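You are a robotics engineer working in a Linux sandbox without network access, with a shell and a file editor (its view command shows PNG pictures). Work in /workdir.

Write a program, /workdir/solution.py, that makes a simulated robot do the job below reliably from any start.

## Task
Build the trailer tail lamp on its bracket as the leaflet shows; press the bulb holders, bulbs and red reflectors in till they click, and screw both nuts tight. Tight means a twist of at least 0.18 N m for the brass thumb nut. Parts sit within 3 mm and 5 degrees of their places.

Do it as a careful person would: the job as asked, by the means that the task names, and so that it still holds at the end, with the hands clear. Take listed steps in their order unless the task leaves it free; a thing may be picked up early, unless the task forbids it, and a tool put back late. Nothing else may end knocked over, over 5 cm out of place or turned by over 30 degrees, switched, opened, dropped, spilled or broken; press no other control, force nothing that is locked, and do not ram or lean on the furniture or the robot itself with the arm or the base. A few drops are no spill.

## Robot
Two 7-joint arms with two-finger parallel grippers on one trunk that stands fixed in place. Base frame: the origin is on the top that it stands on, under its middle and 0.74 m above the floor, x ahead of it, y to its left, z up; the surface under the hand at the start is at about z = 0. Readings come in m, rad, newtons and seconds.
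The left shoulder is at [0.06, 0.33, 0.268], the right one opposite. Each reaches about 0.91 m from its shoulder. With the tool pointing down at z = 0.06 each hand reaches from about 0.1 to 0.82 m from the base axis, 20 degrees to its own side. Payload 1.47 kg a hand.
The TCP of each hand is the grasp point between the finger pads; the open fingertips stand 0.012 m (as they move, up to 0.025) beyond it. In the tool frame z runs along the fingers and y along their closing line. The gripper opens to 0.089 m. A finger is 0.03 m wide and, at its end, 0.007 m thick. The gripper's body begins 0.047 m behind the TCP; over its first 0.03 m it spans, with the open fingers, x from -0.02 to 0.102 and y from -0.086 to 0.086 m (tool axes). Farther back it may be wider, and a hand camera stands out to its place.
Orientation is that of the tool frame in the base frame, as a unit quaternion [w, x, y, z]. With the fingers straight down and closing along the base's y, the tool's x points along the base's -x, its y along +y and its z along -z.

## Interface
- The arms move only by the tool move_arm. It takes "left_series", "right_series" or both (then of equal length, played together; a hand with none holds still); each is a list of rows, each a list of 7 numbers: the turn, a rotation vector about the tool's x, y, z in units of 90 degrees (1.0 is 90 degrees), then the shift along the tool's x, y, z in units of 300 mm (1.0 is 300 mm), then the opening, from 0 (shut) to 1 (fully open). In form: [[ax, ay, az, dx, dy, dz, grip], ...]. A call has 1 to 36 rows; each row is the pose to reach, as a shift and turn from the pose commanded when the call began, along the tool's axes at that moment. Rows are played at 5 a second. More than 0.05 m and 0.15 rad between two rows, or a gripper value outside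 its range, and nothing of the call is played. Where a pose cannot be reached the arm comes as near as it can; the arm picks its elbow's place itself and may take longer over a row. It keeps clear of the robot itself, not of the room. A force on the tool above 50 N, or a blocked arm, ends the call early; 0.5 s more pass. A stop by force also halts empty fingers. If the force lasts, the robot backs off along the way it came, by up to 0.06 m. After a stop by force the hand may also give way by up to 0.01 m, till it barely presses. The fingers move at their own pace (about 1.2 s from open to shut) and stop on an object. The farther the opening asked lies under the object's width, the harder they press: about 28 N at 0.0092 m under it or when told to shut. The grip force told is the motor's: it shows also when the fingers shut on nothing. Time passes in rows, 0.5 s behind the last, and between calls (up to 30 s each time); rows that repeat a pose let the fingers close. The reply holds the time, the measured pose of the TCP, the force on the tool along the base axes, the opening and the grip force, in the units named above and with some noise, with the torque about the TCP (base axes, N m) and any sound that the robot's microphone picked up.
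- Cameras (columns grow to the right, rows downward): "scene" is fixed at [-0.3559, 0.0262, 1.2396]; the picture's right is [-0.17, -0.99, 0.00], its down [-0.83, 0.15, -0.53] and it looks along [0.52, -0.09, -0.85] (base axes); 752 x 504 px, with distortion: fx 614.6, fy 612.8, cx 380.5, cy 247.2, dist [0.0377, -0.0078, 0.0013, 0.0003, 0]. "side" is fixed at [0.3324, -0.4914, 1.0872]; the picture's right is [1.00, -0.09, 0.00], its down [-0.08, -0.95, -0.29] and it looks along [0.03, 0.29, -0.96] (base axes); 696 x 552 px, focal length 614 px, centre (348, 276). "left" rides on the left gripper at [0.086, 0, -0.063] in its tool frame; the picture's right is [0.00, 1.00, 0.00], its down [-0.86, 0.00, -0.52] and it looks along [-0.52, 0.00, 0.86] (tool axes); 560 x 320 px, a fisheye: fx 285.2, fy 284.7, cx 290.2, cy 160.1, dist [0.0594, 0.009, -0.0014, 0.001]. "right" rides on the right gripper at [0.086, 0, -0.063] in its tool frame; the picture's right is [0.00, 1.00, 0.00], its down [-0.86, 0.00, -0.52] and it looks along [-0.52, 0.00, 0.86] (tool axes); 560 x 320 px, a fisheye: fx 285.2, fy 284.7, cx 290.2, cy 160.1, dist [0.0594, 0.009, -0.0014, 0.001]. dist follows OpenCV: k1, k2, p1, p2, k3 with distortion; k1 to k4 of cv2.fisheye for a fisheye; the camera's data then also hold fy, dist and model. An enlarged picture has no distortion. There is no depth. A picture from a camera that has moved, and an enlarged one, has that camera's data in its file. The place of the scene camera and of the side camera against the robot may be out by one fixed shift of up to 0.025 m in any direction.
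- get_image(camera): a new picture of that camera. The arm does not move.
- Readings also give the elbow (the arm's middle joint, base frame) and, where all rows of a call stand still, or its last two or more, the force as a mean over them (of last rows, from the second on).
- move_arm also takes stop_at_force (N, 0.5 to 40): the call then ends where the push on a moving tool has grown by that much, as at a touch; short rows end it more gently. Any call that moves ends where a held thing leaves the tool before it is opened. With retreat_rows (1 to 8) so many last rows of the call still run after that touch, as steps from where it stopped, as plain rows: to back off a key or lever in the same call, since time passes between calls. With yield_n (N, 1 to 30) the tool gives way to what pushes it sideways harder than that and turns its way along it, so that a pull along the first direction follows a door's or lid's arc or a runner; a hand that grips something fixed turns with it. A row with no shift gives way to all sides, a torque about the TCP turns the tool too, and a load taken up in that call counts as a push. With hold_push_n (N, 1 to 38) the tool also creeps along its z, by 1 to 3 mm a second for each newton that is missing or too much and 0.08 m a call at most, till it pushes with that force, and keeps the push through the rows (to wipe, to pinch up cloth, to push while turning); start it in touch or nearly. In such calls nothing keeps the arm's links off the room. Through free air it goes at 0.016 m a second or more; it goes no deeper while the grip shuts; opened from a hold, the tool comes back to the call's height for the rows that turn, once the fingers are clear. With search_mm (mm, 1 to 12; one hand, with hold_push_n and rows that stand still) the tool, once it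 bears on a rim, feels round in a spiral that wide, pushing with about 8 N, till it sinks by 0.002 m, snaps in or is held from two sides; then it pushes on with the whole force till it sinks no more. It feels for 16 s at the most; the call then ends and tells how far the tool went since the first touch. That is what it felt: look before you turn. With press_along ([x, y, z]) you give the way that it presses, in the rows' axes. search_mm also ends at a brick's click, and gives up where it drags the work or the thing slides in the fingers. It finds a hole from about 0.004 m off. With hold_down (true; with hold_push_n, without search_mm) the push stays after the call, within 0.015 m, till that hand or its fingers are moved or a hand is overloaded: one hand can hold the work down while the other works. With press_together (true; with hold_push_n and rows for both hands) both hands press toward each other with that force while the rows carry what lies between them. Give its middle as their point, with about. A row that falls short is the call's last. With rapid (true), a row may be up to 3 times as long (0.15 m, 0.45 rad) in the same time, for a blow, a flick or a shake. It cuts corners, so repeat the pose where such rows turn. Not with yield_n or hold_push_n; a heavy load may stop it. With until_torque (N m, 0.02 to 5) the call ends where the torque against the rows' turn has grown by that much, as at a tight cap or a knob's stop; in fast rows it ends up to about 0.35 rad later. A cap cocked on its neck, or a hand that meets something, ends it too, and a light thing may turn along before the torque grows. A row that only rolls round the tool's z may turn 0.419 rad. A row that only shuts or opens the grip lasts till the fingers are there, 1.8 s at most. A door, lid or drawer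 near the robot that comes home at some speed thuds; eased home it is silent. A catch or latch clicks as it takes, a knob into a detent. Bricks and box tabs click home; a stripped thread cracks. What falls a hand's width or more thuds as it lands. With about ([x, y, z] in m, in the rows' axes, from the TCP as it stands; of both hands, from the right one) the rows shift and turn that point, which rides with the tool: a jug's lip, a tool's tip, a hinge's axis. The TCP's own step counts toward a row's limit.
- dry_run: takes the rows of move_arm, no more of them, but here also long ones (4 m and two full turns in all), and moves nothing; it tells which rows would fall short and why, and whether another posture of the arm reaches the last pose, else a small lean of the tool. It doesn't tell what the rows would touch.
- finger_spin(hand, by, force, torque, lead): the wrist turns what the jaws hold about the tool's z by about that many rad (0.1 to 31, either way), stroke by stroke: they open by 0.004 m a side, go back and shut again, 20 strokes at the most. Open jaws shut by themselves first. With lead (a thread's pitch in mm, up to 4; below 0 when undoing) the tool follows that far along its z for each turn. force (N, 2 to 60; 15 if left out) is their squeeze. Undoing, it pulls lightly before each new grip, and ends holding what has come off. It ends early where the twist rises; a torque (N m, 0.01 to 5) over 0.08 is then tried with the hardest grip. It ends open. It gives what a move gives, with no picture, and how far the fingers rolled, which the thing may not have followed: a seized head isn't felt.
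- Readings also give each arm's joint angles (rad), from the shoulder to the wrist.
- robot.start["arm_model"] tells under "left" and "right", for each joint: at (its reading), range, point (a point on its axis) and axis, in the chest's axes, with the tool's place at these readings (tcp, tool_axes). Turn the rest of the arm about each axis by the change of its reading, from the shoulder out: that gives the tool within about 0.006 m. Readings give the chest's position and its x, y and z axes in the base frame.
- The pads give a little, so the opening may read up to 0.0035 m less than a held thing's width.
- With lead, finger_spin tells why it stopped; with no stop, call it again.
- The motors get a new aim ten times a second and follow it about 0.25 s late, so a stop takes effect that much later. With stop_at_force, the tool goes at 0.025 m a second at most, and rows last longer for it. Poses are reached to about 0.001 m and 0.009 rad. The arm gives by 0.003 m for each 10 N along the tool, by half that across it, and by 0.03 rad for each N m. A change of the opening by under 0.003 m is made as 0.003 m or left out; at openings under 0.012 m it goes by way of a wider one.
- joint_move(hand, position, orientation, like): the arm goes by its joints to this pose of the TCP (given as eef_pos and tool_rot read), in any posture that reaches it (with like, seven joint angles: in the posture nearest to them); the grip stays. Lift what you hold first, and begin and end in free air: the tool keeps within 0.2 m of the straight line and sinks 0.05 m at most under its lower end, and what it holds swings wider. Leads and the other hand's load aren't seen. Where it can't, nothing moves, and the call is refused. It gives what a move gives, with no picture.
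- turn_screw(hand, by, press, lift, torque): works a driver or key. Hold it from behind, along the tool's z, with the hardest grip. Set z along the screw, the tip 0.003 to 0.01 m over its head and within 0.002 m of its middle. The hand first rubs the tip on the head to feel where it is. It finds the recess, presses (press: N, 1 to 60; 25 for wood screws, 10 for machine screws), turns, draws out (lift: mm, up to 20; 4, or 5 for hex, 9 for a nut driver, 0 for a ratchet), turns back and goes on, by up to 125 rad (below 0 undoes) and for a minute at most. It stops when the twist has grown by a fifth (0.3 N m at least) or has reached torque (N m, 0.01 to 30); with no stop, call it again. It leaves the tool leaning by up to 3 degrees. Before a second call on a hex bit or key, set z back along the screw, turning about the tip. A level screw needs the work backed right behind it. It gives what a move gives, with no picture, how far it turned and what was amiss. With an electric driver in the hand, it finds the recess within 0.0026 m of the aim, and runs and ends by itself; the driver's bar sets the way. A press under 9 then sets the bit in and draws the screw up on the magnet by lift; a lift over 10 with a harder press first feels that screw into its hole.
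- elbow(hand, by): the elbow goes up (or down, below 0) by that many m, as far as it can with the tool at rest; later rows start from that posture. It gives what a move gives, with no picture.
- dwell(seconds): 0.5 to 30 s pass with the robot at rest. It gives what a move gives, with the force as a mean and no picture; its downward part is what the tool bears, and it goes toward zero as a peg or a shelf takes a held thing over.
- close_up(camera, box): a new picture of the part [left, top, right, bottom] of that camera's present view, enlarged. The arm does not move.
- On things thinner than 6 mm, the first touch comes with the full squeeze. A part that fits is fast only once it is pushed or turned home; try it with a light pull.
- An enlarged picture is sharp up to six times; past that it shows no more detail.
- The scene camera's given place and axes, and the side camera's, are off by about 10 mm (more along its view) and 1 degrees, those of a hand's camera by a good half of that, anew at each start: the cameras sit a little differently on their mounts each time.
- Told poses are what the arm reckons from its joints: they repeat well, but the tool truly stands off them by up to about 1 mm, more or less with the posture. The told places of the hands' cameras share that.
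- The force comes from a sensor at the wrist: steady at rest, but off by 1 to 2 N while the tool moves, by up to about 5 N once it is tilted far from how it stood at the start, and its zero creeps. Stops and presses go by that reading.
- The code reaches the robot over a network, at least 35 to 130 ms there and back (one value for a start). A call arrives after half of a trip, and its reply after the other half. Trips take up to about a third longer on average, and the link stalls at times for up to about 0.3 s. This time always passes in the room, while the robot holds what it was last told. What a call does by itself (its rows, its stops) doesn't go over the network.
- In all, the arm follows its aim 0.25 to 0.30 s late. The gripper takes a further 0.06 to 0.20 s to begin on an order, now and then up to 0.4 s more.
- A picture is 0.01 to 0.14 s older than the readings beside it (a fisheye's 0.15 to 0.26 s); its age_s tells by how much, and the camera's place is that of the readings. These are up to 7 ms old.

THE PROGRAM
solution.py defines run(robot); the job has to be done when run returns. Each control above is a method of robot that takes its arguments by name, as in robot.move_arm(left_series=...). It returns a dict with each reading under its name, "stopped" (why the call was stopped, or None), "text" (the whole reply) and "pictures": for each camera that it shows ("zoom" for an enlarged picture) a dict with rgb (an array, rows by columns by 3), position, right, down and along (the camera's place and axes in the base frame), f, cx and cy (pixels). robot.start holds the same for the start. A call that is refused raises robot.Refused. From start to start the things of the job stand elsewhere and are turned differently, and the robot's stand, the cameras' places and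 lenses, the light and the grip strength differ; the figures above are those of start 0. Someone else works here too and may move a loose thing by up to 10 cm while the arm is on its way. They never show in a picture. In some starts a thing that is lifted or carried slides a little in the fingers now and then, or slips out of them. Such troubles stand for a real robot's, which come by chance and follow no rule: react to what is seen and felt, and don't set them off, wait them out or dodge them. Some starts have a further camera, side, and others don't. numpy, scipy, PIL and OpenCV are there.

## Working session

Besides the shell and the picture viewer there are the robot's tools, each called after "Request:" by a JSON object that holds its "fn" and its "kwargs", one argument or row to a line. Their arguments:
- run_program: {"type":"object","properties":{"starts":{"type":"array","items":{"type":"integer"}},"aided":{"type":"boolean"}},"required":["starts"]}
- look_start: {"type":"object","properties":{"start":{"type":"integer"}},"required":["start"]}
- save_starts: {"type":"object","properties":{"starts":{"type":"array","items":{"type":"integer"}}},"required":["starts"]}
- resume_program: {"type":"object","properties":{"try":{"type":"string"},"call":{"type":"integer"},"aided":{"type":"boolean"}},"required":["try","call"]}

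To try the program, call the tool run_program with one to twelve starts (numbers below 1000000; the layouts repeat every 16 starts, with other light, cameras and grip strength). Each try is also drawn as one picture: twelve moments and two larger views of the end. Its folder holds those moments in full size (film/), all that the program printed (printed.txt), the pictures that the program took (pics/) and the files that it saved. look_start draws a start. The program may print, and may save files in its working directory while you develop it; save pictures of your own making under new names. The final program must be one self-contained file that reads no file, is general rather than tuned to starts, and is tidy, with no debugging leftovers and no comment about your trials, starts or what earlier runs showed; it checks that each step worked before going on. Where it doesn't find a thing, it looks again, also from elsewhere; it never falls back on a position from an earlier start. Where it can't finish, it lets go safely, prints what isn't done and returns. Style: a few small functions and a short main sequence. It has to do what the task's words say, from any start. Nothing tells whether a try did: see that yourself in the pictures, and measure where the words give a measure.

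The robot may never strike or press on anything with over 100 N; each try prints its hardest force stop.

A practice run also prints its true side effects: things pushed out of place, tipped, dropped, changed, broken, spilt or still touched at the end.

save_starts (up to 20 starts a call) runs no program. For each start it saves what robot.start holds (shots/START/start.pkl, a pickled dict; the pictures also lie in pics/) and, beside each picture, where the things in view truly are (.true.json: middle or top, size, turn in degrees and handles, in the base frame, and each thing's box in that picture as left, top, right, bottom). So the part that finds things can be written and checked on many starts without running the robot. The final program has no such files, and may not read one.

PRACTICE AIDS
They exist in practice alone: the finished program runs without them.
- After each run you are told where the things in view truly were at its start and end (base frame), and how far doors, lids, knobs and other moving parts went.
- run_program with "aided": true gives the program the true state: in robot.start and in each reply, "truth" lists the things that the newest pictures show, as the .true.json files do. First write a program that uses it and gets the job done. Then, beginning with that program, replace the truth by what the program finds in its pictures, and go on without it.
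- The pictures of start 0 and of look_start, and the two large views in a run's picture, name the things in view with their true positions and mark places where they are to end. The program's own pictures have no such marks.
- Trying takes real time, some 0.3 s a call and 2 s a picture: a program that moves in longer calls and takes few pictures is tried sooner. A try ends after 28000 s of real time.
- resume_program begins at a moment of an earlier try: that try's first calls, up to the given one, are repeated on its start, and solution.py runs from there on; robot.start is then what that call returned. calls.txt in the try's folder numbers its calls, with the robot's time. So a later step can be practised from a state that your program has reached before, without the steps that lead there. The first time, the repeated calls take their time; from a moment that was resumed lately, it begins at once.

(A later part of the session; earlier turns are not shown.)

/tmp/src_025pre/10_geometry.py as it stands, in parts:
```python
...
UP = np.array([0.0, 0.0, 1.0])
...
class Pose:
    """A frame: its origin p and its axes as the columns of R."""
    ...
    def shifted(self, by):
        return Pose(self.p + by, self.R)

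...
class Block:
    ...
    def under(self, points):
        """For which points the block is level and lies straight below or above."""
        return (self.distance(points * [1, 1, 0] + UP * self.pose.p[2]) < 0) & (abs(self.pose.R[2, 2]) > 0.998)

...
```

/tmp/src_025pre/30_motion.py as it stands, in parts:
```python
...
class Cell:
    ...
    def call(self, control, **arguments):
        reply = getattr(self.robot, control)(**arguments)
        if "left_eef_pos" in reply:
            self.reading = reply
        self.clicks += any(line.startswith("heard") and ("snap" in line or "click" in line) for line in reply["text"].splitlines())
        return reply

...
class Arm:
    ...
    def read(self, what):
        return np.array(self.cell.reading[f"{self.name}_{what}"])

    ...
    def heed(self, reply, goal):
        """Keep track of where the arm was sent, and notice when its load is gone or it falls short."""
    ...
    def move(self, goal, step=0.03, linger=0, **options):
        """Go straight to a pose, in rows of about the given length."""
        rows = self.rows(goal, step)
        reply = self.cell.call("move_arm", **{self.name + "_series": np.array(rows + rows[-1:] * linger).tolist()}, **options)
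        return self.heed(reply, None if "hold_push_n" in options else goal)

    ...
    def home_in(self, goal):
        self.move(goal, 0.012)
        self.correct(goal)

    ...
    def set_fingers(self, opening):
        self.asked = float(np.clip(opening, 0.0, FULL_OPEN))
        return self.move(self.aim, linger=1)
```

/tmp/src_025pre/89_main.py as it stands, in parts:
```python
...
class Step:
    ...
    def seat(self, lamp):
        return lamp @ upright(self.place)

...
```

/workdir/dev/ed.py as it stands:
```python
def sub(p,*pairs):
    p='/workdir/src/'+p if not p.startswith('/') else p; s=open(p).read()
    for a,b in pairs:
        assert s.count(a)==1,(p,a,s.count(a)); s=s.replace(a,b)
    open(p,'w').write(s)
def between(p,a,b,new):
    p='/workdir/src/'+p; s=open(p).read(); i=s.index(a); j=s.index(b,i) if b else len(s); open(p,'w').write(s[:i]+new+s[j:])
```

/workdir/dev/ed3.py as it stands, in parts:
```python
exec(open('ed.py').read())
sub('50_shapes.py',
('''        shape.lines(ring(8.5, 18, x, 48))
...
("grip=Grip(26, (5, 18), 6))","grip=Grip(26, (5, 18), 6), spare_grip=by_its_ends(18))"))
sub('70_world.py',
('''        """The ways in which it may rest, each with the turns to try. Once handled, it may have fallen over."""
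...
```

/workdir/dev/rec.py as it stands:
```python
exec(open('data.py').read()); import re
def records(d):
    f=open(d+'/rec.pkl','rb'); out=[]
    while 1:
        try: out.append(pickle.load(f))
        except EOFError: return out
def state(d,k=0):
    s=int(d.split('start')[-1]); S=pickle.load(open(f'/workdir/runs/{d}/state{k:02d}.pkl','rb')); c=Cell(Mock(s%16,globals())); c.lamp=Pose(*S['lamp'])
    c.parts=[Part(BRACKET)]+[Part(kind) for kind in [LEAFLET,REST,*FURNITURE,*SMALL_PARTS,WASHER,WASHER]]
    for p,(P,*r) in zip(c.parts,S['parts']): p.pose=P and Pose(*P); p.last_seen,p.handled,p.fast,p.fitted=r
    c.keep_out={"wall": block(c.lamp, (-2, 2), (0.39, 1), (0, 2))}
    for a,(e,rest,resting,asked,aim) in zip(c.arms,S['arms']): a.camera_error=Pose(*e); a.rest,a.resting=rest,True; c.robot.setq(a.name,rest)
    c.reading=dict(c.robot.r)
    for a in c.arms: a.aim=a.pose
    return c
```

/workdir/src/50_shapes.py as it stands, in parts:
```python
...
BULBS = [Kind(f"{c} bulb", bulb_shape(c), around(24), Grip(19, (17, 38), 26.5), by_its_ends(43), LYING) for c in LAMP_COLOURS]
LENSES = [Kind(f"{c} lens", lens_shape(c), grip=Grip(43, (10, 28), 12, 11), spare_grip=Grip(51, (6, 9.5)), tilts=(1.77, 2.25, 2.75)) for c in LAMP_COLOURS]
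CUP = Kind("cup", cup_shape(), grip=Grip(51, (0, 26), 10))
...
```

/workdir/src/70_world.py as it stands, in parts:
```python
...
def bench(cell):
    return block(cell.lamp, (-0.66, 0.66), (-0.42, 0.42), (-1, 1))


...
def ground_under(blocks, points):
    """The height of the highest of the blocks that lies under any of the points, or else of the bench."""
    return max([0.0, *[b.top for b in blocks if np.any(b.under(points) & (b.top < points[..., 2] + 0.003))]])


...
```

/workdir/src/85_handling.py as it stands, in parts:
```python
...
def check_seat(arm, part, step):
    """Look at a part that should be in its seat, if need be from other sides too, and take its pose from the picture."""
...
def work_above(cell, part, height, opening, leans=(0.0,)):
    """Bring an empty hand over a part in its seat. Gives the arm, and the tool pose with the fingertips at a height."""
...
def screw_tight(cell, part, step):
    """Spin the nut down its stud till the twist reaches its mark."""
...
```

```bash
cd /workdir && cat src/85_handling.py src/89_main.py
```

```text
# ---------------------------------------------------------------- handling the parts

def go(arm, posture):
    if not arm.travel(posture):
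        raise Trouble(f"the {arm.name} arm finds no way")


def look_close(arm, kind, pose):
    return View(arm, pose @ kind.shape.middle, 0.4 if kind.round else 0.7)


def pick_up(cell, part, plan):
    """Look at the part from just above, grip it and lift it. False where it is not where the plan has it."""
    arm, kind = plan.arm, part.kind
    arm.set_fingers(plan.opening)
    go(arm, plan.above_source)
    view, blocks = look_close(arm, kind, plan.source), cell.blocks([part])
    rivals = part.guesses(view, blocks, post(part.middle - UP, 0.04, 2)) if part.handled else []
    fits = [examine([view], kind, grounded(cell, part, p), blocks, height=0.0002) for p in [plan.source, *rivals]]
    score, pose = max(fits, key=lambda f: f[0] + 0.08 * (f is fits[0]))
    if score < 0.8 * SURE:
        part.lose()
        update(cell, view)
        return False
    part.pose = pose
    if np.abs(pose @ kind.shape.skin - plan.source @ kind.shape.skin).max() > 0.005:
        return False
    tool = pose @ plan.grab
    arm.home_in(backed(tool, 0.05))
    if arm.feel(tool.p - backed(tool, 0.05).p, 5, 0.005) and (tool.p - arm.pose.p) @ tool.R[:, 2] > 0.002:
        part.lose()
        raise Trouble(f"the fingers met something beside the {part}")
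    arm.correct(tool)
    arm.set_fingers(0)
    part.handled = True
    if abs(arm.opening + 0.0005 - plan.width) > 0.003:
        arm.set_fingers(plan.opening)
        part.lose()
        raise Trouble(f"the fingers did not close on the {part}")
    arm.load, arm.in_hand = part, plan.hold.inverse().shifted((tool.p - arm.pose.p) @ tool.R * [1, 0, 1])
    part.lose()
    arm.move(raised(tool, 0.06), 0.015)
    return True


def check_load(arm, doubt=0):
    """Take a picture of what the hand holds and see how far it has slid down; with doubt, also sideways."""
    kind, tool = arm.load.kind, arm.pose
    held, across, found = tool @ arm.in_hand, tool.R[:, 1], []
    view, axes = View(arm, held @ kind.shape.middle, 0.7), np.array([np.cross(across, UP), across, UP]).T
    aside, down, lean = ((0.0001, 0.003, 0.002), (0.002, 0.0002, 0.002), (0.002, 0.002, 0.03))[doubt]
    spread = [aside, 0.002, down, 0.002, lean if kind.round else 0.03, 0.003]
    for drop in (0.0, 0.004, 0.008):
        pose = fit([view], kind.shape, held.shifted(-UP * drop), spread, np.array([3, 2, 1.5, 1, 0.6, 0.4]) * MM, axes=axes)
        clear = match_edges(view, kind.shape, pose, 0.0005, ())[2]
        found.append((clear.sum() / max(len(clear), 1) - 10 * np.linalg.norm(pose.p - held.p), pose))
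    score, pose = max(found, key=lambda f: f[0])
    if score > HUNCH:
        arm.in_hand = tool.inverse() @ pose.shifted(UP * min(0.0, held.p[2] - pose.p[2]))
    return view


def lamp_in(view, blocks):
    """The bracket's pose as the arm that took the view has to reckon it, just here."""
    cell = view.arm.cell
    spread, reaches = [0.001, 0.001, 0.0005, 0.002, 0.002, 0.003], np.array([2, 1.5, 1, 0.6, 0.5]) * MM
    return fit([view], BRACKET.shape, cell.lamp, spread, reaches, cell.blocks([first(cell, BRACKET)]) + blocks)


def let_go(arm):
    part, arm.load = arm.load, None
    part.pose = squared(part.kind, arm.pose @ arm.in_hand)
    arm.set_fingers(arm.plan.width + 0.009)
    arm.move(arm.hover or raised(arm.aim, HOVER), 0.015)


def set_down(arm, target):
    """Lower the load onto the bench in the target pose, and let go."""
    part = arm.load
    check_load(arm)
    arm.move((target @ arm.in_hand.inverse()).shifted(UP * 0.02))
    if not arm.feel(-UP * 0.03, 2.5, 0.0015):
        raise Trouble(f"the {part} did not meet the bench")
    let_go(arm)
    part.pose = target


def insert(arm, step, target):
    """Lower the load into its seat, giving way or feeling round for the way in where it catches; and let go."""
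    cell, part = arm.cell, arm.load
    for attempt in range(3):
        view = check_load(arm, attempt)
        lamp = lamp_in(view, part.kind.shape.blocks(arm.pose @ arm.in_hand))
        seat = Pose(step.seat(lamp).p, turn(UP * (lamp.yaw - cell.lamp.yaw)) @ target.R)
        tool = seat @ arm.in_hand.inverse()
        arm.home_in(tool.shifted(UP * (step.entry + 0.008)))
        arm.feel(-UP * (step.entry + 0.012))
        for way_in in [{"yield_n": 1}] * part.kind.round + [{"search_mm": 3 + attempt}]:
            if arm.pose.p[2] - tool.p[2] > step.play:
                arm.push(7, 3, **way_in)
                arm.push(1.5, 1.5, yield_n=1)
        if arm.pose.p[2] - tool.p[2] < step.play:
            let_go(arm)
            part.pose = seat
            return
        arm.move(tool.shifted(UP * step.entry), 0.012)
        arm.move(arm.hover)
    raise Trouble(f"the {part} does not go into its seat")


def check_seat(arm, part, step):
    """Look at a part that should be in its seat, if need be from other sides too, and take its pose from the picture."""
    cell, kind, seat = arm.cell, part.kind, step.seat(arm.cell.lamp)
    for attempt in range(4):
        view = look_at(cell.arms, part.middle, 0.2, 0.6, 0.6, whim=2.0) if attempt else look_close(arm, kind, seat)
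        fits = [examine([view], kind, seat.shifted(UP * z), cell.blocks([part]), 0.0006, 0.003, 0.02)
                for z in (0, 0.003, 0.006, step.entry) if view]
        score, pose = max(fits, key=lambda f: f[0], default=(0.0, None))
        if score > HUNCH:
            part.pose = pose
            return
    part.lose()


def work_above(cell, part, height, opening, leans=(0.0,)):
    """Bring an empty hand over a part in its seat. Gives the arm, and the tool pose with the fingertips at a height."""
    tools, costs, found = [], [], []
    for yaw, lean in itertools.product(cell.lamp.yaw + around(24), leans):
        tool = downward([0, 0, 0], yaw, lean)
        tools.append(tool.shifted([*part.pose.p[:2], height] - tool @ [-0.014 * np.sign(lean), 0, tip_reach(opening)]))
        costs.append(10 * abs(lean))
    for arm in cell.arms:
        numbers, more, postures = reach(arm, tools, lambda tool: raised(tool, 0.05), (opening,), [part])
        found += zip(np.array(costs)[numbers] + more + 0.1 * arm.distance(postures) + 0.5 * arm.resting, [arm] * len(more), numbers, postures)
    for _, arm, k, posture in sorted(found, key=lambda f: f[0])[:4]:
        arm.set_fingers(opening)
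        if arm.travel(posture):
            return arm, tools[k]
    raise Trouble(f"no arm can work above the {part}")


def press_home(cell, part, step):
    """Push on the part with the fingertips, harder and harder, till it clicks or is felt to be home."""
    top = step.seat(cell.lamp).p[2] + part.kind.shape.skin[:, 2].max()
    arm, tool = work_above(cell, part, top, step.fingers, np.arange(-3, 7) * 0.2)
    arm.home_in(tool.shifted(UP * (step.entry + 0.003)))
    clicks = cell.clicks
    if arm.feel(-UP * (step.entry + 0.008), 3) and arm.pose.p[2] - tool.p[2] < step.play + 0.003:
        for force in (12, 17, 22, 27, 32, 38, 38):
            if cell.clicks == clicks:
                arm.push(force, 2, yield_n=1.2)
        arm.push(1.5, 2.5, yield_n=1.2)
        part.fast = cell.clicks > clicks or abs(arm.pose.p[2] - tool.p[2]) < 0.0005
    arm.move(arm.hover, 0.015)
    return arm


def screw_tight(cell, part, step):
    """Spin the nut down its stud till the twist reaches its mark."""
    arm, tool = work_above(cell, part, step.seat(cell.lamp).p[2] + 0.01, 0.036)
    arm.move(tool.shifted(UP * 0.025))
    turned = 0.0
    while turned < 20 * np.pi and not part.fast:
        arm.home_in(tool)
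        reply = arm.heed(cell.call("finger_spin", hand=arm.name, by=4 * np.pi, lead=1.25, torque=0.25), None)
        arm.asked, tool = arm.opening, Pose(tool.p, downward(tool.p, arm.pose.yaw).R)
        turned, part.fast = turned + max(abs(reply["fingers rolled"]), 3.0), "rose to the torque" in reply["text"]
    arm.move(Pose(arm.hover.p, arm.aim.R), 0.015)
    return arm


def put_back(plan):
    """Set a load down again: where it came from, else on an open place, else gently on whatever is below."""
    arm, part = plan.arm, plan.arm.load
    stance = plan.source.shifted(-plan.source.p * [1, 1, 0] - UP * (plan.source @ part.kind.shape.skin)[:, 2].min())
    spots = itertools.islice(free_spots(arm.cell, part, plan.source), 6)
    targets = [plan.source] + [upright(spot, yaw) @ stance for spot, _ in spots for yaw in around(12)]
    tools = [target @ plan.hold for target in targets]
    numbers, costs, postures = reach(arm, tools, lambda tool: raised(tool, 0.06), (plan.opening,), [part])
    for k in np.argsort(costs + 2 * (numbers > 0))[:6]:
        if arm.travel(postures[k]):
            return set_down(arm, targets[numbers[k]])
    arm.feel(-UP * arm.aim.p[2], 2.5, 0.005)
    let_go(arm)
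    part.lose()


def recover(cell, trouble):
    """After a trouble: back off, and free the hand of what it still holds."""
    print(f"{trouble}; trying again")
    for arm in cell.arms:
        for attempt in range(4):
            try:
                arm.move(arm.hover or arm.aim.shifted(UP * 0.02 * (not arm.resting)), 0.015)
                if arm.load:
                    put_back(arm.plan)
                break
            except (Trouble, cell.robot.Refused):
                arm.hover = None
        if arm.load:
            raise Stuck(f"the {arm.load} cannot be set down")


# ---------------------------------------------------------------- the job

class Step:
    """Where a part belongs on the bracket, how far above that it may first touch, and how far it goes in freely (mm)."""

    def __init__(self, kind, place, entry, play, finish=None, fingers=0):
        self.kind, self.place, self.finish = kind, np.array(place) * MM, finish
        self.entry, self.play, self.fingers = entry * MM, play * MM, fingers * MM

    def seat(self, lamp):
        return lamp @ upright(self.place)

    def holds(self, lamp, part, tilt):
        """Whether the part is in this seat, and leans by no more than an angle."""
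        pose = self.seat(lamp).inverse() @ part.pose
        return np.hypot(*pose.p[:2]) < 0.003 and -0.003 < pose.p[2] < self.play + 0.003 and pose.tilt < tilt


STEPS = [Step(GASKET, (0, 0, 14), 56, 5),
         *[Step(kind, (x, 0, 4.5), 14, 7, press_home, 12) for kind, x in zip(HOLDERS, SOCKETS)],
         *[Step(CUP, (x, 0, 18), 15, 3) for x in SOCKETS],
         *[Step(kind, (x, 0, 20.5), 24, 5, press_home) for kind, x in zip(BULBS, SOCKETS)],
         *[Step(kind, (x, 0, 37), 27, 3.5) for kind, x in zip(LENSES, SOCKETS)],
         Step(COVER, (0, 0, 18), 58, 3),
         *[Step(WASHER, (x, 0, 52), 18, 6) for x in STUDS],
         *[Step(NUT, (x, 0, 55), 15, 11, screw_tight) for x in STUDS],
         *[Step(REFLECTOR, (x, PEG_LINE, 4), 7, 4, press_home, 16) for x in STUDS]]


def move_on(cell, part, step, whim):
    """Pick a part up and bring it to its seat, or to a place from where that can be done."""
    plan, fitting = plan_next(cell, part, step, whim)
    plan.arm.plan = plan
    if pick_up(cell, part, plan):
        part.seat, part.fast, clicks = step.seat(cell.lamp), False, cell.clicks
        go(plan.arm, plan.above_target)
        if fitting:
            insert(plan.arm, step, plan.target)
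            part.fast = cell.clicks > clicks
            check_seat(plan.arm, part, step)
        else:
            set_down(plan.arm, plan.target)


def install(cell, step):
    """Get one part into its seat and fast there, however many moves and second tries that takes."""
    spare = [part for part in cell.parts if part.kind is step.kind and not part.fitted]
    part = min(spare, key=lambda part: np.linalg.norm(part.middle - step.seat(cell.lamp).p) if part.pose else np.inf)
    troubles = finishes = 0
    for _ in range(20):
        try:
            look_for(cell, part)
            loose = step.finish and not part.fast
            if not step.holds(cell.lamp, part, 0.16 if loose else 0.12) or loose and finishes == 3:
                finishes = 0
                move_on(cell, part, step, 0.3 * troubles)
            elif loose:
                finishes += 1
                check_seat(step.finish(cell, part, step), part, step)
            else:
                part.pose, part.fitted = step.seat(cell.lamp), True
                return
        except (Trouble, cell.robot.Refused) as trouble:
            troubles += 1
            recover(cell, trouble)
    raise Stuck(f"the {part} could not be fitted")


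def get_bearings(cell):
    for _ in range(3):
        try:
            return survey(cell)
        except (Trouble, cell.robot.Refused) as trouble:
            recover(cell, trouble)
    raise Stuck("the bench could not be surveyed")


def run(robot):
    cell, left = Cell(robot), list(STEPS)
    try:
        get_bearings(cell)
        while left:
            install(cell, left[0])
            left.pop(0)
        print("The lamp is built.")
    except (Stuck, Trouble, robot.Refused) as trouble:
        print(f"Stopped: {trouble}. Not fitted: {', '.join(step.kind.name for step in left)}.")
    for arm in cell.arms:
        if arm.rest is not None and not arm.resting:
            with suppress(Trouble, robot.Refused):
                arm.park()
```

```bash
cd /workdir/dev && cat t69.py t67.py t66.py ed.py mk.sh && cat devtools.py | head -120
```

```text
exec(open('rec.py').read())
R=records('/workdir/runs/'+sys.argv[1])
for r in R:
    if int(sys.argv[2])<=r['n']<=int(sys.argv[3]) and r['control']=='finger_spin':
        h=r['hand']; print(r['n'],np.round(r['before'][h][0],2),np.round(r['after'][h][0],2),' '.join(l for l in r['text'].split('\n') if l.startswith(('fingers','strokes','stopped')))[:110])
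exec(open('ep.py').read()); import time
c,v=at_view('026_start97','v0281'); kind=HOLDERS[2]; part=first(c,kind); part.lose(); part.handled=True
recognise(c,[v],[kind],bench(c)); st=STEPS[3]; print(part.middle,part.pose.tilt,[p.middle for p in c.parts if p.kind is NUT])
stance=kind.resting(np.pi/2); ways=takings(c,part,stance,floor_under(kind,stance),1.25,0); print(len(ways)); t=time.time()
print([(w.arm.name[0],round(float(w.cost),1),round(float(slant(part.pose@w.hold)),2),len(w.approaches[0])) for w in ways[:400] if w.approaches[0]][:10],time.time()-t)
w=ways[0]
for a in c.arms:
    for sp in (0,np.pi):
        T=(part.pose@w.grab).spun(sp); q,k=a.postures([T]); hand=hand_balls(.033); hand[hand[:,3]>.01,3]+=.003
        print(a.name,len(q),a.clearance(q,hand,[part]).max(0) if len(q) else '', [(str(p),round(float(gap(np.c_[T@hand[:,:3],hand[:,3]],p.kind.shape.blocks(p.pose))),4)) for p in c.parts if p.pose and p is not part and gap(np.c_[T@hand[:,:3],hand[:,3]],p.kind.shape.blocks(p.pose))<.003])
exec(open('ep.py').read()); import time
KINDS={k.name:k for k in [*HOLDERS,*LENSES,CUP,NUT,REFLECTOR,WASHER]}
CASES=[('84','v0300','orange holder',[0.2988,0.2908,0.0178]),('89','v0217','red holder',[0.581,0.1923,0.0158]),('81','v0163','nut',[0.278,0.1141,0.0092]),('81','v0185','nut',[0.2978,-0.21,0.0105]),
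('84','v0157','washer',[0.2965,0.4934,0.0195]),('81','v0782','washer',[0.0982,0.0901,0.0075]),('89','v0759','red lens',[0.4637,-0.0834,0.0239]),('88','v0856','reflector',[.5394,.2719,.007]),
('84','v0779','red lens',[.138,.028,.019]),('88','v0646','red lens',[.122,-.254,.019]),('89','v0835','white lens',[.515,-.42,.019]),('88','v0394','cup',None)]
for s,n,k,P in CASES[int(sys.argv[1])::2]:
    c,v=at_view('024_start'+s,n); kind=KINDS[k]
    part=min([p for p in c.parts if p.kind is kind],key=lambda p:0 if not p.pose else np.linalg.norm(p.middle-(P or 9))); part.lose(); part.handled=True
    t=time.time(); recognise(c,[v],[kind],bench(c)); out=f'{s} {n} {k}: '
    if not part.pose: print(out,'not found',[(round(h[0],2),h[2]) for h in c.hunches]); continue
    out+=f'{part.middle} tilt {part.pose.tilt:.2f} [{time.time()-t:.0f}s]'; st=[x for x in STEPS if x.kind is kind][0]
    for _ in range(4):
        t=time.time()
        try: plan,f=plan_next(c,part,st,0)
        except Trouble as e: out+=f' STUCK [{time.time()-t:.0f}s]'; break
        out+=f' | {plan.arm.name[0]}{plan.cost:.1f} w{plan.width*1000:.0f} {slant(plan.source@plan.hold):.2f}/{slant(plan.target@plan.hold):.2f}->{plan.target.tilt:.1f} [{time.time()-t:.0f}s]'
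        part.pose=plan.target
        if f: break
    print(out,flush=True)
def sub(p,*pairs):
    p='/workdir/src/'+p if not p.startswith('/') else p; s=open(p).read()
    for a,b in pairs:
        assert s.count(a)==1,(p,a,s.count(a)); s=s.replace(a,b)
    open(p,'w').write(s)
def between(p,a,b,new):
    p='/workdir/src/'+p; s=open(p).read(); i=s.index(a); j=s.index(b,i) if b else len(s); open(p,'w').write(s[:i]+new+s[j:])
#!/bin/bash
# mk.sh exp.py : library + dev tools + experiment -> solution.py
cd /workdir; cat src/[0-8]*.py dev/devtools.py "$@" > solution.py; python3 -m py_compile solution.py
# ---- dev tools
import json, time, pickle, sys
from PIL import Image
np.set_printoptions(precision=4,suppress=True,linewidth=170)
LOG=open('log.txt','w',buffering=1)
def log(*a): print(*a,file=LOG)
_call=Cell.call
def _logged(self,control,**a):
    self.n=getattr(self,'n',0)+1
    try: r=_call(self,control,**a)
    except Exception as e:
        log(f'  [{self.n}] {control} REFUSED {e}',{k:np.round(v,3).tolist() for k,v in a.items() if k in('position','like')}); raise
    if r.get('truth'): self.truth=r['truth']
    h=a.get('hand') or ('left' if 'left_series' in a else 'right')
    std=('clock','left_eef','left_tool','left_contact','left_wrist','left_gripper','left_joint','left_elbow','right_eef','right_tool','right_contact','right_wrist','right_gripper','right_joint','right_elbow','chest','left joints','right joints','truth','stops so far','left_mean','right_mean')
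    extra=' | '.join(l for l in r['text'].split('\n') if not l.startswith(std))
    extra=extra.replace('; the commanded pose now lies on the row\'s line, as far along as the tool got','').replace('the force on the tool changed by as much as was asked','FORCE').replace('; the commanded pose is now the measured one','')
    if 'left_eef_pos' in r and (control!='dwell' or extra):
        o={k:v for k,v in a.items() if not k.endswith('series') and k not in('hand','position','orientation','like','press_along')}
        log(f"  [{self.n}] {r['clock']:.0f}s {control[:5]} {h[0]} {o or ''} p{r[h+'_eef_pos']} F{r[h+'_contact_force']} w{r[h+'_gripper_width']} {extra}".replace(', ',','))
    elif control=='dry_run' and 'short' in r['text']: log(f'  [{self.n}] dry',r['text'])
    return r
Cell.call=_logged
_view=View.__init__
TAG=['']
def _saved(self,arm,point,angle):
    _view(self,arm,point,angle); c=arm.cell; self.name=f'v{c.n:04d}{TAG[0]}'
    Image.fromarray(self.rgb.astype(np.uint8)).save(self.name+'.png')
    d={k:getattr(self,k) for k in('f','centre','balls')}
    d.update(arm=arm.name,point=np.array(point),told=(self.told.p,self.told.R),tool=(self.tool.p,self.tool.R),error=(arm.camera_error.p,arm.camera_error.R),reading={k:v for k,v in c.reading.items() if k not in('pictures','text','arm_model','truth')},lamp=c.lamp and (c.lamp.p,c.lamp.R))
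    d['world']=[(p.pose and (p.pose.p,p.pose.R),p.last_seen,p.handled,p.fast,p.fitted) for p in c.parts]; d['truth']=getattr(c,'truth',None)
    pickle.dump(d,open(self.name+'.pkl','wb')); log('  picture',self.name)
View.__init__=_saved
def revive(robot,s=8):
    """after a resume: give robot.start an arm model and readings"""
    st=pickle.load(open(f'/workdir/shots/{s}/start.pkl','rb'))
    if 'left_eef_pos' not in robot.start: robot.start.update({k:v for k,v in robot.dwell(seconds=.5).items() if k!='pictures'})
    robot.start['arm_model']=robot.start.get('arm_model') or st['arm_model']; robot.start['pictures']=st['pictures']
import builtins
QUIET=[]
def print(*a,**k):
    if QUIET and "file" not in k: return builtins.print(*a,file=LOG)
    builtins.print(*a,**k) if 'file' in k else (builtins.print(*a,file=LOG),builtins.print(*a))
def _trace(name,show):
    f=globals()[name]
    def g(*a,**k):
        t=time.process_time()
        try: r=f(*a,**k)
        except Exception as e:
            log(f'{name} raised {type(e).__name__}: {e}'); raise
        s=show(r,*a,**k)
        if s: log(f'{name}: {s}'+(f' [{time.process_time()-t:.0f}s cpu]' if time.process_time()-t>3 else ''))
        return r
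    globals()[name]=g
def _pp(p): return 'None' if not p else f'{p.p} yaw{p.yaw:.3f} tilt{p.tilt:.3f}'
def _stock(r,cell,views):
    pickle.dump([(str(p),p.pose and (p.pose.p,p.pose.R)) for p in cell.parts],open(f'stock{cell.n:04d}.pkl','wb'))
    return 'missing '+', '.join(str(p) for p in cell.parts if not p.pose)+' | hunches '+', '.join(f'{k.name} {s:.2f} {m[:2].round(3)}' for s,k,m in cell.hunches)
_trace('take_stock',_stock)
_trace('survey',lambda r,cell:'lamp '+_pp(cell.lamp)+''.join(f'\n    {p}: {p.middle} yaw{p.pose.yaw:.2f}' for p in cell.parts if p.pose))
_trace('calibrate',lambda r,arm,*a:f'{arm.name} {_pp(r)} err {arm.camera_error.p} {turn_vector(arm.camera_error.R)}')
_trace('plan_next',lambda r,cell,part,step,whim:f'== {part} {"FIT" if r[1] else "RELAY"} {r[0].arm.name} cost{r[0].cost:.1f} slants {slant(r[0].source@r[0].hold):.2f} {slant(r[0].target@r[0].hold):.2f} open{r[0].opening:.3f} twist{turn_vector(r[0].grab.R@r[0].hold.R.T).round(2)} from {r[0].source.p} to {r[0].target.p} hold {r[0].hold.p}')
_trace('examine',lambda r,views,kind,pose,*a,**k:'pick_up' in(sys._getframe(2).f_code.co_name,sys._getframe(3).f_code.co_name*(sys._getframe(2).f_code.co_name[0]=='<')) and r[0]>.3 and f'{views[0].name} {kind.name} {r[0]:.2f} moved {((r[1].p-pose.p)*1000).round(1)} -> {_pp(r[1])}')
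_trace('lamp_in',lambda r,view,b:f'shift {(r.p-view.arm.cell.lamp.p)*1000} yaw {r.yaw-view.arm.cell.lamp.yaw:.4f} tilt {r.tilt:.4f}')
_cs=check_seat
def check_seat(arm,part,step):
    global examine
    e=examine; L=[]
    def examine(views,*a): r=e(views,*a); L.append((views[0].name,r[0])); return r
    try: _cs(arm,part,step)
    finally: examine=e
    log('check_seat:',part,{n:[round(float(s),2) for m,s in L if m==n] for n,_ in L},part.pose and ((step.seat(arm.cell.lamp).inverse()@part.pose.p*1000).round(1),round(part.pose.tilt,3)),'fast' if part.fast else '')
_cl=check_load
def check_load(arm,doubt=0):
    b=arm.in_hand; v=_cl(arm,doubt); a=arm.in_hand; pickle.dump((str(arm.load),(b.p,b.R),(a.p,a.R)),open(v.name+'.hand','wb'))
    log(f'check_load: {v.name} shift {((a.p-b.p)*1000).round(1)} turn {turn_vector(a.R@b.R.T).round(3)} edges {match_edges(v,arm.load.kind.shape,arm.pose@a,.0005,())[2].mean():.2f}'); return v
_inst=install
def install(cell,step):
    log(f'#### STEP {STEPS.index(step)} {step.kind.name} at call {cell.n} clock {cell.reading["clock"]:.0f}')
    pickle.dump(dict(n=cell.n,lamp=(cell.lamp.p,cell.lamp.R),keep=list(cell.keep_out),parts=[(p.pose and (p.pose.p,p.pose.R),p.last_seen,p.handled,p.fast,p.fitted) for p in cell.parts],
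        arms=[((a.camera_error.p,a.camera_error.R),a.rest,a.resting,a.asked,(a.aim.p,a.aim.R)) for a in cell.arms]),open(f'state{STEPS.index(step):02d}.pkl','wb'))
    return _inst(cell,step)
def load_state(robot,d,k,fresh=False):
    """a Cell as it was at the beginning of step k of the run in folder d"""
    if not fresh: revive(robot,int(d.split('start')[-1])%16)
    S=pickle.load(open(f'/workdir/runs/{d}/state{k:02d}.pkl','rb')); c=Cell(robot); c.n=0 if fresh else S['n']; c.lamp=Pose(*S['lamp'])
    c.parts=[Part(BRACKET)]+[Part(kind) for kind in [LEAFLET,REST,*FURNITURE,*SMALL_PARTS,WASHER,WASHER]]
    for p,(P,*r) in zip(c.parts,S['parts']): p.pose=P and Pose(*P); p.last_seen,p.handled,p.fast,p.fitted=r
    c.keep_out={"wall": block(c.lamp, (-2, 2), (0.39, 1), (0, 2))}
    for a,(e,rest,resting,asked,aim) in zip(c.arms,S['arms']):
        a.camera_error=Pose(*e)
        if not fresh: a.rest,a.resting,a.asked,a.aim=rest,resting,asked,Pose(*aim)
    if fresh:
        for a in c.arms: a.choose_rest()
    return c
def which_start(robot,dirs):
    for d in dirs:
        st=pickle.load(open(f'/workdir/shots/{int(d.split("start")[-1])}/start.pkl','rb'))
        if np.allclose(st['left_eef_pos']+st['right_eef_pos'],robot.start['left_eef_pos']+robot.start['right_eef_pos'],atol=.002): return d
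class Watchdog(BaseException): pass
LIMIT=dict(total=3400,step=1100,since=0)
_call2=Cell.call
def _watched(self,control,**a):
    t=self.reading['clock']
    if t>LIMIT['total'] or t>LIMIT['since']+LIMIT['step']: raise Watchdog()
    return _call2(self,control,**a)
Cell.call=_watched
_inst2=install
def install(cell,step):
    LIMIT['since']=cell.reading['clock']; return _inst2(cell,step)
_run=run
def run(robot):
    try: _run(robot)
    except Watchdog: print('WATCHDOG')
REC=open('rec.pkl','wb'); _call3=Cell.call
def _recorded(self,control,**a):
    J=lambda: {h:(self.reading[h+'_joint angles'],self.reading[h+'_gripper_width']) for h in('left','right')}
    before=J(); text='REFUSED'
    try: r=_call3(self,control,**a); text=r['text']; return r
    finally:
```

```bash
cd /workdir && ls runs | tail -30 && ls runs/026* | head -20; cat dev/e16.py; cat dev/eps.py
```

```text
021_start5
021_start8
022_start38
023_start64
023_start65
023_start67
023_start68
023_start70
023_start73
023_start74
023_start75
023_start76
023_start77
023_start78
023_start79
024_start80
024_start81
024_start83
024_start84
024_start88
024_start89
025_start38
026_start100
026_start101
026_start102
026_start105
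026_start108
026_start96
026_start97
026_start99
runs/026_start100:
calls.txt
film
film.png
log.txt
pics
printed.txt
rec.pkl
solution.py
state00.pkl
stock0066.pkl
stock0070.pkl
stock0089.pkl
stock0104.pkl
stock0119.pkl
stock0123.pkl
stock0128.pkl
stock0131.pkl
stock0134.pkl
stock0149.pkl
# practice only: full job, letting go of loads on the way
RNG=np.random.default_rng(); DROPPED=[]
CHANCE=dict(gasket=.1,holder=.3,cup=.3,bulb=.1,lens=.7,cover=.15,washer=.6,nut=.6,reflector=.6)
def fumble(arm,plan):
    a=arm.aim; b=arm.chain.poses(plan.above_target[None])[0]; way=unit((b.p-a.p)*[1,1,0]); mode=RNG.choice(['lift','early','early','fast'])
    if mode=='lift': arm.move(arm.aim.shifted(-UP*RNG.uniform(0,.035)))
    by,step={'lift':(UP*.02,.011),'early':(way*.05+UP*.02,.012),'fast':(way*.1+UP*.07,.025)}[mode]
    rows=np.array(arm.rows(arm.aim.shifted(by),step)); rows[1:,6]=min(1,(plan.width+.012)/FULL_OPEN); rows=np.r_[rows,rows[-1:].repeat(3,0)]
    part=arm.load; log(f'@@@@ DROP {part} {mode} from {arm.pose@arm.in_hand.p}')
    arm.cell.call('move_arm',**{arm.name+'_series':rows.tolist()}); arm.aim=arm.pose; arm.hover=None
    arm.set_fingers(0)
_pu=pick_up
def pick_up(cell,part,plan):
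    ok=_pu(cell,part,plan)
    if ok and id(part) not in DROPPED:
        DROPPED.append(id(part))
        if RNG.random()<CHANCE[str(part).split()[-1]]: fumble(plan.arm,plan)
    return ok
_pn=plan_next
def plan_next(cell,part,step,whim):
    log('@@ at',_pp(part.pose),part.middle); return _pn(cell,part,step,whim)
_inst3=install
def install(cell,step):
    t=cell.reading['clock']
    try: _inst3(cell,step)
    except BaseException as e: log(f'@@@@ RESULT {step.kind.name}: FAIL {e!r}'); raise
    log(f'@@@@ RESULT {step.kind.name}: OK in {cell.reading["clock"]-t:.0f}s')
_run2=run
def run(robot):
    LIMIT.update(total=4500,step=700); _run2(robot)
import sys,re
def episodes(run):
    L=open(f'/workdir/runs/{run}/log.txt').read().split('#### STEP ')[1:]
    return L
if __name__=='__main__':
    run=sys.argv[1]; pat=sys.argv[2]; W=int(sys.argv[3]) if sys.argv[3:] else 150; full=sys.argv[4:]
    for i,e in enumerate(episodes(run)):
        last=[l for l in e.split('\n') if 'RESULT' in l]
        if re.search(pat,f'#{i} '+(last[0] if last else 'NONE')):
            print(f'---- {run} #{i}')
            for l in e.split('\n'):
                if l and (full or not l.startswith('  ')) and not l.startswith('@@ at') and 'picture' not in l:
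                    l=re.sub(r'([\[ ,-])0\.',r'\1.',l); l=re.sub(r' +',' ',l); l=l.replace('twist[. . .]','').replace('plan_next: ','').replace('examine: ','').replace('take_stock: missing','miss'); l=re.sub(r'(\.\d\d\d)\d',r'\1',l); l=re.sub(r' hold \[.*','',l); l=re.sub(r'moved \[.*?\] ','',l)
                    print(l[:W])
```

```bash
cd /workdir/dev && export OMP_NUM_THREADS=1 OPENBLAS_NUM_THREADS=1 && timeout 100 python3 t69.py 026_start102 0 2000 | head -30; python3 eps.py 026_start102 "#16|#17" 200 full | grep -v dwell | head -70
```

```text
928 [ 1.17  0.26  0.07  2.15 -0.02  0.73  2.3 ] [ 0.66  0.31  0.59  2.15 -0.26  0.75 -0.67] fingers rolled: 12.566 strokes: 5
931 [ 0.66  0.31  0.59  2.14 -0.26  0.76 -0.68] [ 0.61  0.32  0.64  2.14 -0.27  0.77 -0.67] fingers rolled: 12.566 strokes: 6
935 [ 0.61  0.32  0.64  2.14 -0.28  0.76 -0.66] [ 0.59  0.32  0.67  2.16 -0.29  0.74 -0.66] fingers rolled: 12.566 strokes: 6
937 [ 0.59  0.32  0.67  2.14 -0.29  0.76 -0.66] [ 0.58  0.32  0.67  2.15 -0.29  0.76 -0.7 ] fingers rolled: 0.017 strokes: 2 stopped: the twist at the wrist rose to the torque asked for
978 [ 0.6  -0.37 -0.65  2.79  2.79 -0.68  2.35] [ 0.02 -0.27 -0.22  2.78  3.04 -0.63  2.69] fingers rolled: 8.029 strokes: 8
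982 [ 0.02 -0.27 -0.22  2.76  3.05 -0.65  2.7 ] [-0.07 -0.26 -0.16  2.77  3.08 -0.64  3.03] fingers rolled: 4.241 strokes: 7
986 [-0.07 -0.27 -0.16  2.77  3.08 -0.64  3.03] [-0.05 -0.28 -0.18  2.78  3.08 -0.64  3.04] fingers rolled: 0.052 strokes: 3 stopped: the arm has no room for the strokes
990 [-0.05 -0.28 -0.17  2.77  3.08 -0.64  3.04] [-0.04 -0.28 -0.2   2.78  3.08 -0.65  3.04] fingers rolled: 0.052 strokes: 3 stopped: the arm has no room for the strokes
994 [-0.04 -0.28 -0.2   2.77  3.08 -0.65  3.04] [ 0.12 -0.28 -0.3   2.77  3.01 -0.64  1.9 ] fingers rolled: 3.491 strokes: 7
996 [ 0.12 -0.28 -0.3   2.77  3.01 -0.65  1.9 ] [-0.07 -0.28 -0.16  2.77  3.08 -0.64  3.04] fingers rolled: 0.925 strokes: 4 stopped: the arm has no room for the strokes
1000 [-0.06 -0.27 -0.17  2.77  3.08 -0.64  3.03] [-0.04 -0.28 -0.2   2.77  3.08 -0.65  3.04] fingers rolled: 0.052 strokes: 3 stopped: the arm has no room for the strokes
1010 [ 0.5  -0.35 -0.59  2.79  2.83 -0.67  2.02] [-0.01 -0.26 -0.19  2.77  3.06 -0.63  2.57] fingers rolled: 8.203 strokes: 8
1013 [-0.02 -0.27 -0.18  2.77  3.06 -0.64  2.57] [-0.05 -0.27 -0.18  2.77  3.08 -0.63  3.04] fingers rolled: 3.194 strokes: 6 stopped: the arm has no room for the strokes
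1017 [-0.05 -0.27 -0.18  2.77  3.08 -0.64  3.03] [-0.04 -0.28 -0.21  2.78  3.08 -0.64  3.04] fingers rolled: 0.052 strokes: 3 stopped: the arm has no room for the strokes
1027 [ 0.51 -0.35 -0.58  2.79  2.83 -0.67  2.03] [-0.02 -0.27 -0.19  2.78  3.06 -0.63  2.57] fingers rolled: 8.203 strokes: 8
1030 [-0.02 -0.28 -0.18  2.77  3.06 -0.64  2.57] [-0.05 -0.26 -0.17  2.77  3.08 -0.64  3.04] fingers rolled: 2.147 strokes: 5 stopped: the arm has no room for the strokes
1034 [-0.06 -0.27 -0.16  2.77  3.07 -0.64  3.05] [-0.06 -0.26 -0.17  2.77  3.08 -0.64  3.05] fingers rolled: 0.052 strokes: 3 stopped: the arm has no room for the strokes
1050 [ 0.51 -0.36 -0.6   2.79  2.83 -0.67  2.02] [ 0.46 -0.33 -0.56  2.78  2.86 -0.67  1.93] fingers rolled: 0.925 strokes: 3 stopped: the twist at the wrist rose to the torque asked for
---- 026_start102 #16
16 nut at call 834 clock 1416
== nut FIT right cost0.7 slants .20 .20 open0.044  from [.188 .173 .000] to [ .22 -.131 .066 ]
 [835] 1420s move_ r p[.220,-.371,.137] F[-.2,.6,.1] w0.043 
 [836] 1422s joint r p[.475,-.152,.270] F[.3,.2,-.1] w0.043 
 [837] 1425s joint r p[.186,.168,.103] F[-.2,.4,.4] w0.043 
v0839 nut .78 -> [.187 .171 .000] yaw1.309 tilt0.000
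 [840] 1427s move_ r p[.187,.170,.083] F[-.5,-.1,.3] w0.043 
 [841] 1430s move_ r {'stop_at_force': 5} p[.189,.180,.034] F[-.1,.4,.2] w0.043 
 [842] 1431s move_ r p[.189,.178,.033] F[-.2,.4,.2] w0.043 
 [843] 1432s move_ r p[.189,.179,.033] F[-.2,.3,.5] w0.043 
 [844] 1433s move_ r p[.189,.179,.033] F[-.1,.3,.4] w0.026 
 [845] 1435s move_ r p[.189,.179,.093] F[-.3,.4,-.7] w0.026 
 [846] 1436s move_ r p[.189,.18,.062] F[-.3,.5,-.3] w0.026 
@@@@ DROP nut lift from [.187 .172 .029]
 [847] 1437s move_ r p[.189,.178,.082] F[-.4,.4,.1] w0.037 
 [848] 1439s move_ r p[.189,.178,.082] F[-.3,.3,.0] w0.0 
the nut slipped out of the fingers; trying again
 [849] 1440s move_ l p[.328,.476,.691] F[-.2,.1,-.8] w0.027 
 [850] 1441s move_ r p[.189,.179,.102] F[-.1,.2,.3] w0.0 
 [851] 1443s joint r p[.223,.191,.220] F[-.1,.3,.1] w0.0 
miss | hunches white lens .49 [ .166 -.38 ], white lens .37 [ .029 -.402], white lens .33 [ .104 -.4 ], white lens .32 [ .064 -.413]
== nut RELAY right cost3.4 slants 1.18 .39 open0.044  from [.150 .186 .020] to [.348 .118 .012]
 [854] 1453s move_ r p[.223,.191,.22] F[.0,.7,.3] w0.043 
 [855] 1458s joint r p[.209,.128,.054] F[.1,.2,.3] w0.043 
v0857 nut .55 -> [.149 .186 .018] yaw2.356 tilt3.142
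v0857 nut .52 -> [ .152 .184 -.000] yaw0.000 tilt0.000
v0857 nut .59 -> [.149 .186 .018] yaw3.142 tilt3.142
v0857 nut .33 -> [.145 .189 .012] yaw-.616 tilt1.439
v0857 nut .33 -> [.150 .192 .012] yaw-1.166 tilt1.410
 [858] 1461s move_ r p[.194,.140,.044] F[.1,.3,.3] w0.043 
 [859] 1462s move_ r p[.195,.141,.044] F[.1,.4,.1] w0.043 
 [860] 1462s move_ r p[.195,.141,.044] F[.2,.3,.0] w0.043 
 [861] 1465s move_ r {'stop_at_force': 5} p[.162,.173,.025] F[.1,.4,.4] w0.043 
 [862] 1466s move_ r p[.162,.174,.025] F[-.1,.3,.3] w0.043 
 [863] 1467s move_ r p[.162,.174,.025] F[-.1,.2,.4] w0.043 
 [864] 1468s move_ r p[.162,.174,.025] F[-.2,.5,.3] w0.025 
 [865] 1470s move_ r p[.162,.173,.085] F[-.2,.2,-.2] w0.025 
 [866] 1473s joint r p[.269,.002,.151] F[-.3,.4,-.6] w0.025 
 [867] 1474s joint r p[.349,.125,.090] F[.0,.3,-.1] w0.025 
check_load: v0869 shift [-. -.5 . ] turn [-. -. -.] edges .48
 [870] 1477s move_ r p[.349,.125,.050] F[-.2,.7,-.1] w0.025 
 [871] 1480s move_ r {'stop_at_force': 2.5} p[.349,.126,.031] F[-.2,.3,.6] w0.025 stopped in row 16 (right hand): FORCE
 [872] 1482s move_ r p[.349,.126,.030] F[-.1,.5,.5] w0.034 
 [873] 1483s move_ r p[.349,.125,.090] F[-.1,.6,.9] w0.034 
== nut RELAY right cost2.6 slants .39 1.18 open0.044  from [.348 .118 .012] to [.409 .049 . ]
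 [874] 1490s move_ r p[.349,.125,.090] F[.0,.6,.3] w0.044 
 [875] 1493s joint r p[.349,.065,.095] F[-.2,.3,.3] w0.044 
v0877 nut .82 -> [.348 .117 .013] yaw1.567 tilt1.574
v0877 nut .32 -> [.348 .107 . ] yaw-.000 tilt0.000
v0877 nut .83 -> [.348 .117 .013] yaw1.565 tilt1.575
v0877 nut .82 -> [.348 .117 .013] yaw1.567 tilt1.573
v0877 nut .51 -> [.347 .094 .013 ] yaw1.566 tilt1.551
v0877 nut .83 -> [.348 .117 .013] yaw1.566 tilt1.576
 [878] 1496s move_ r p[.347,.072,.077] F[.0,.8,.4] w0.044 
 [879] 1497s move_ r p[.347,.072,.077] F[.0,.7,.5] w0.044 
 [880] 1498s move_ r p[.347,.072,.077] F[-.1,.7,.4] w0.044 
 [881] 1500s move_ r {'stop_at_force': 5} p[.348,.091,.031] F[-.3,.7,.4] w0.044 
 [882] 1501s move_ r p[.347,.091,.031] F[-.4,.5,.6] w0.044 
 [883] 1502s move_ r p[.348,.092,.031] F[-.2,.2,.5] w0.044 
 [884] 1503s move_ r p[.347,.092,.031] F[-.1,.7,.4] w0.025 
 [885] 1505s move_ r p[.347,.091,.091] F[.0,.6,-.4] w0.025 
 [886] 1507s joint r p[.245,.153,.120] F[-.2,.3,-.3] w0.025 
 [887] 1508s joint r p[.344,.024,.111] F[.2,.8,.3] w0.025 
 [888] 1510s joint r p[.393,.058,.085] F[.0,.1,-.2] w0.025 
check_load: v0890 shift [ .1 -.2 .3] turn [-. -.002 -. ] edges .75
 [891] 1512s move_ r p[.392,.058,.045] F[-.1,.6,.2] w0.025 
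 [892] 1515s move_ r {'stop_at_force': 2.5} p[.392,.058,.027] F[-.2,.6,1.0] w0.025 stopped in row 15 (right hand): FORCE
 [893] 1517s move_ r p[.392,.058,.027] F[.0,.9,.7] w0.035 
 [894] 1518s move_ r p[.392,.058,.085] F[-.1,.5,.6] w0.035 
```

```bash
cd /workdir/dev && export OMP_NUM_THREADS=1 OPENBLAS_NUM_THREADS=1 && cp -r ../src /tmp/src_026 && cat > /tmp/e.py <<'EOF'
exec(open('/workdir/dev/ed.py').read())
between('85_handling.py','def screw_tight','def put_back','''def screw_tight(cell, part, step):
    """Spin the nut down its stud till the twist reaches its mark, from a fresh posture for every two turns."""
    for _ in range(7):
        arm, tool = work_above(cell, part, step.seat(cell.lamp).p[2] + 0.01, 0.036)
        arm.move(tool.shifted(UP * 0.025))
        arm.home_in(tool)
        reply = arm.heed(cell.call("finger_spin", hand=arm.name, by=4 * np.pi, lead=1.25, torque=0.25), None)
        part.fast = "rose to the torque" in reply["text"]
        arm.set_fingers(0.036)
        arm.move(Pose(arm.hover.p, arm.aim.R), 0.015)
        if part.fast:
            break
    return arm


''')
sub('89_main.py',('''                finishes += 1
                check_seat(step.finish(cell, part, step), part, step)
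''','''                check_seat(step.finish(cell, part, step), part, step)
                finishes += 1
'''))
sub('70_world.py',('''    """The height of the highest of the blocks that lies under any of the points, or else of the bench."""
    return max([0.0, *[b.top for b in blocks if np.any(b.under(points) & (b.top < points[..., 2] + 0.003))]])''',
'''    """The height of the highest of the blocks that lies under the points, or else of the bench."""
    return max([0.0, *[b.top for b in blocks if b.top < points[..., 2].min() + 0.003 and b.under(points).any()]])'''))
sub('50_shapes.py',('tilts=(1.77, 2.25, 2.75)','tilts=(1.86, 2.25, 2.8)'))
EOF
python3 /tmp/e.py && timeout 500 python3 -u t67.py; cat ep.py; cat data.py
```

```text
[ 0.3109 -0.2163  0.0106] 1.6677081176633435 [array([0.2699, 0.0906, 0.0099]), array([ 0.3337, -0.2285,  0.0096])]
2336
[('l', 1.3, 0.1, 5), ('r', 1.3, 0.1, 5), ('l', 1.3, 0.1, 5), ('r', 1.3, 0.1, 5), ('l', 1.3, 0.1, 4), ('l', 1.3, 0.1, 4), ('l', 1.4, 0.29, 5), ('r', 1.4, 0.29, 5), ('l', 1.4, 0.29, 5), ('r', 1.4, 0.29, 5)] 4.390730619430542
left 5 [0.003  0.0707 0.0026] [('nut', 0.003)]
left 5 [0.003  0.0707 0.0026] [('nut', 0.003)]
right 5 [0.003  0.0932 0.0026] [('nut', 0.003)]
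right 5 [0.003  0.0932 0.0026] [('nut', 0.003)]
exec(open('rec.py').read())
def at_view(run,name):
    """a mock cell with the world as it was when a picture was taken, and that view"""
    d=f'/workdir/runs/{run}'; D=pickle.load(open(f'{d}/{name}.pkl','rb')); c=Cell(Mock(int(run.split('start')[-1])%16,globals())); c.lamp=Pose(*D['lamp'])
    c.parts=[Part(BRACKET)]+[Part(kind) for kind in [LEAFLET,REST,*FURNITURE,*SMALL_PARTS,WASHER,WASHER]]
    for p,(P,*r) in zip(c.parts,D['world']): p.pose=P and Pose(*P); p.last_seen,p.handled,p.fast,p.fitted=r
    c.keep_out={"wall": block(c.lamp, (-2, 2), (0.39, 1), (0, 2))}
    for a in c.arms: a.choose_rest()
    return c,load_view(c,f'{d}/{name}',True)
def crop(run,name,half=.06,size=200,point=None,items=()):
    c=Cell(Mock(0,globals())); v=load_view(c,f'/workdir/runs/{run}/{name}',True)
    return overlay(v,items,(v.point if point is None else np.array(point),half),size,f'{run[-2:]} {name}')
"""offline access to saved views"""
import pickle,glob,os,types
from PIL import Image
from util import tile
exec(open('/workdir/dev/lib.py').read())
from mock import Mock
def load_view(c,base,calibrated=False):
    d=pickle.load(open(base+'.pkl','rb')); v=View.__new__(View); v.arm=c.arms[d['arm']=='right']
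    v.rgb=np.array(Image.open(base+".png").convert("RGB")); v.f,v.centre,v.balls,v.point=d['f'],d['centre'],d['balls'],d['point']
    v.told,v.tool,v.name,v.d=Pose(*d['told']),Pose(*d['tool']),os.path.basename(base),d
    if calibrated: v.arm.camera_error=Pose(*d['error'])
    v.develop(); return v
def load_run(d):
    s=int(d.split('start')[-1].strip('/')); c=Cell(Mock(s%16,globals())); c.dir=d
    c.views=[load_view(c,f[:-4]) for f in sorted(glob.glob(d+'/v0*.pkl'))]
    if os.path.exists(d+'/truth.pkl'): c.truth=pickle.load(open(d+'/truth.pkl','rb'))
    if os.path.exists(d+'/cal.pkl'):
        k=pickle.load(open(d+'/cal.pkl','rb')); c.lamp=Pose(*k['lamp'])
        for a in c.arms: a.camera_error=Pose(*k[a.name])
    return c
def overlay(v,items,crop=None,size=None,label=None):
    """items: (shape,pose[,colour]); crop: (point, half size in m)"""
    im=v.rgb.astype(np.uint8).copy(); o=np.zeros(2); k=1.
    if crop is not None:
        h=crop[1]*v.f/np.linalg.norm(crop[0]-v.camera.p); o=v.pixels(np.array(crop[0]))-h; k=size/2/h
        im=cv2.warpAffine(im,np.array([[k,0,-o[0]*k],[0,k,-o[1]*k]]),(size,size),flags=cv2.INTER_CUBIC)
    for it in items:
        sh,pose=it[:2]; P=pose@sh.edges(pose.inverse()@v.camera.p)[0]; P=P[v.sees(P)]
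        for u in (v.pixels(P)-o)*k: cv2.circle(im,(int(round(u[0]*16)),int(round(u[1]*16))),13,it[2] if len(it)>2 else (0,255,0),-1,cv2.LINE_AA,4)
    cv2.putText(im,v.name if label is None else label,(2,11),0,.38,(255,0,255),1); return im
RUNS=sorted(glob.glob('/workdir/runs/01[56]_start*'))
def plan(v,F,xs,ys,res,grid=.02,z=0):
    X,Y=np.meshgrid(np.arange(*xs,res),np.arange(ys[1],ys[0],-res)); im=sample(v.rgb,v.pixels(F@np.stack([X,Y,X*0+z],-1))).astype(np.uint8); ov=im.copy()
    for x in np.arange(np.ceil(xs[0]/grid),xs[1]/grid)*grid:
        k=int(round((x-xs[0])/res)); cv2.line(ov,(k,0),(k,9999),(0,255,0),1); cv2.putText(im,'%d'%round(x*1000),(k+1,10),0,.33,(255,0,255),1)
    for y in np.arange(np.ceil(ys[0]/grid),ys[1]/grid)*grid:
        k=int(round((ys[1]-y)/res)); cv2.line(ov,(0,k),(9999,k),(0,255,0),1); cv2.putText(im,'%d'%round(y*1000),(1,k-1),0,.33,(255,0,255),1)
    return cv2.addWeighted(im,.75,ov,.25,0)
```

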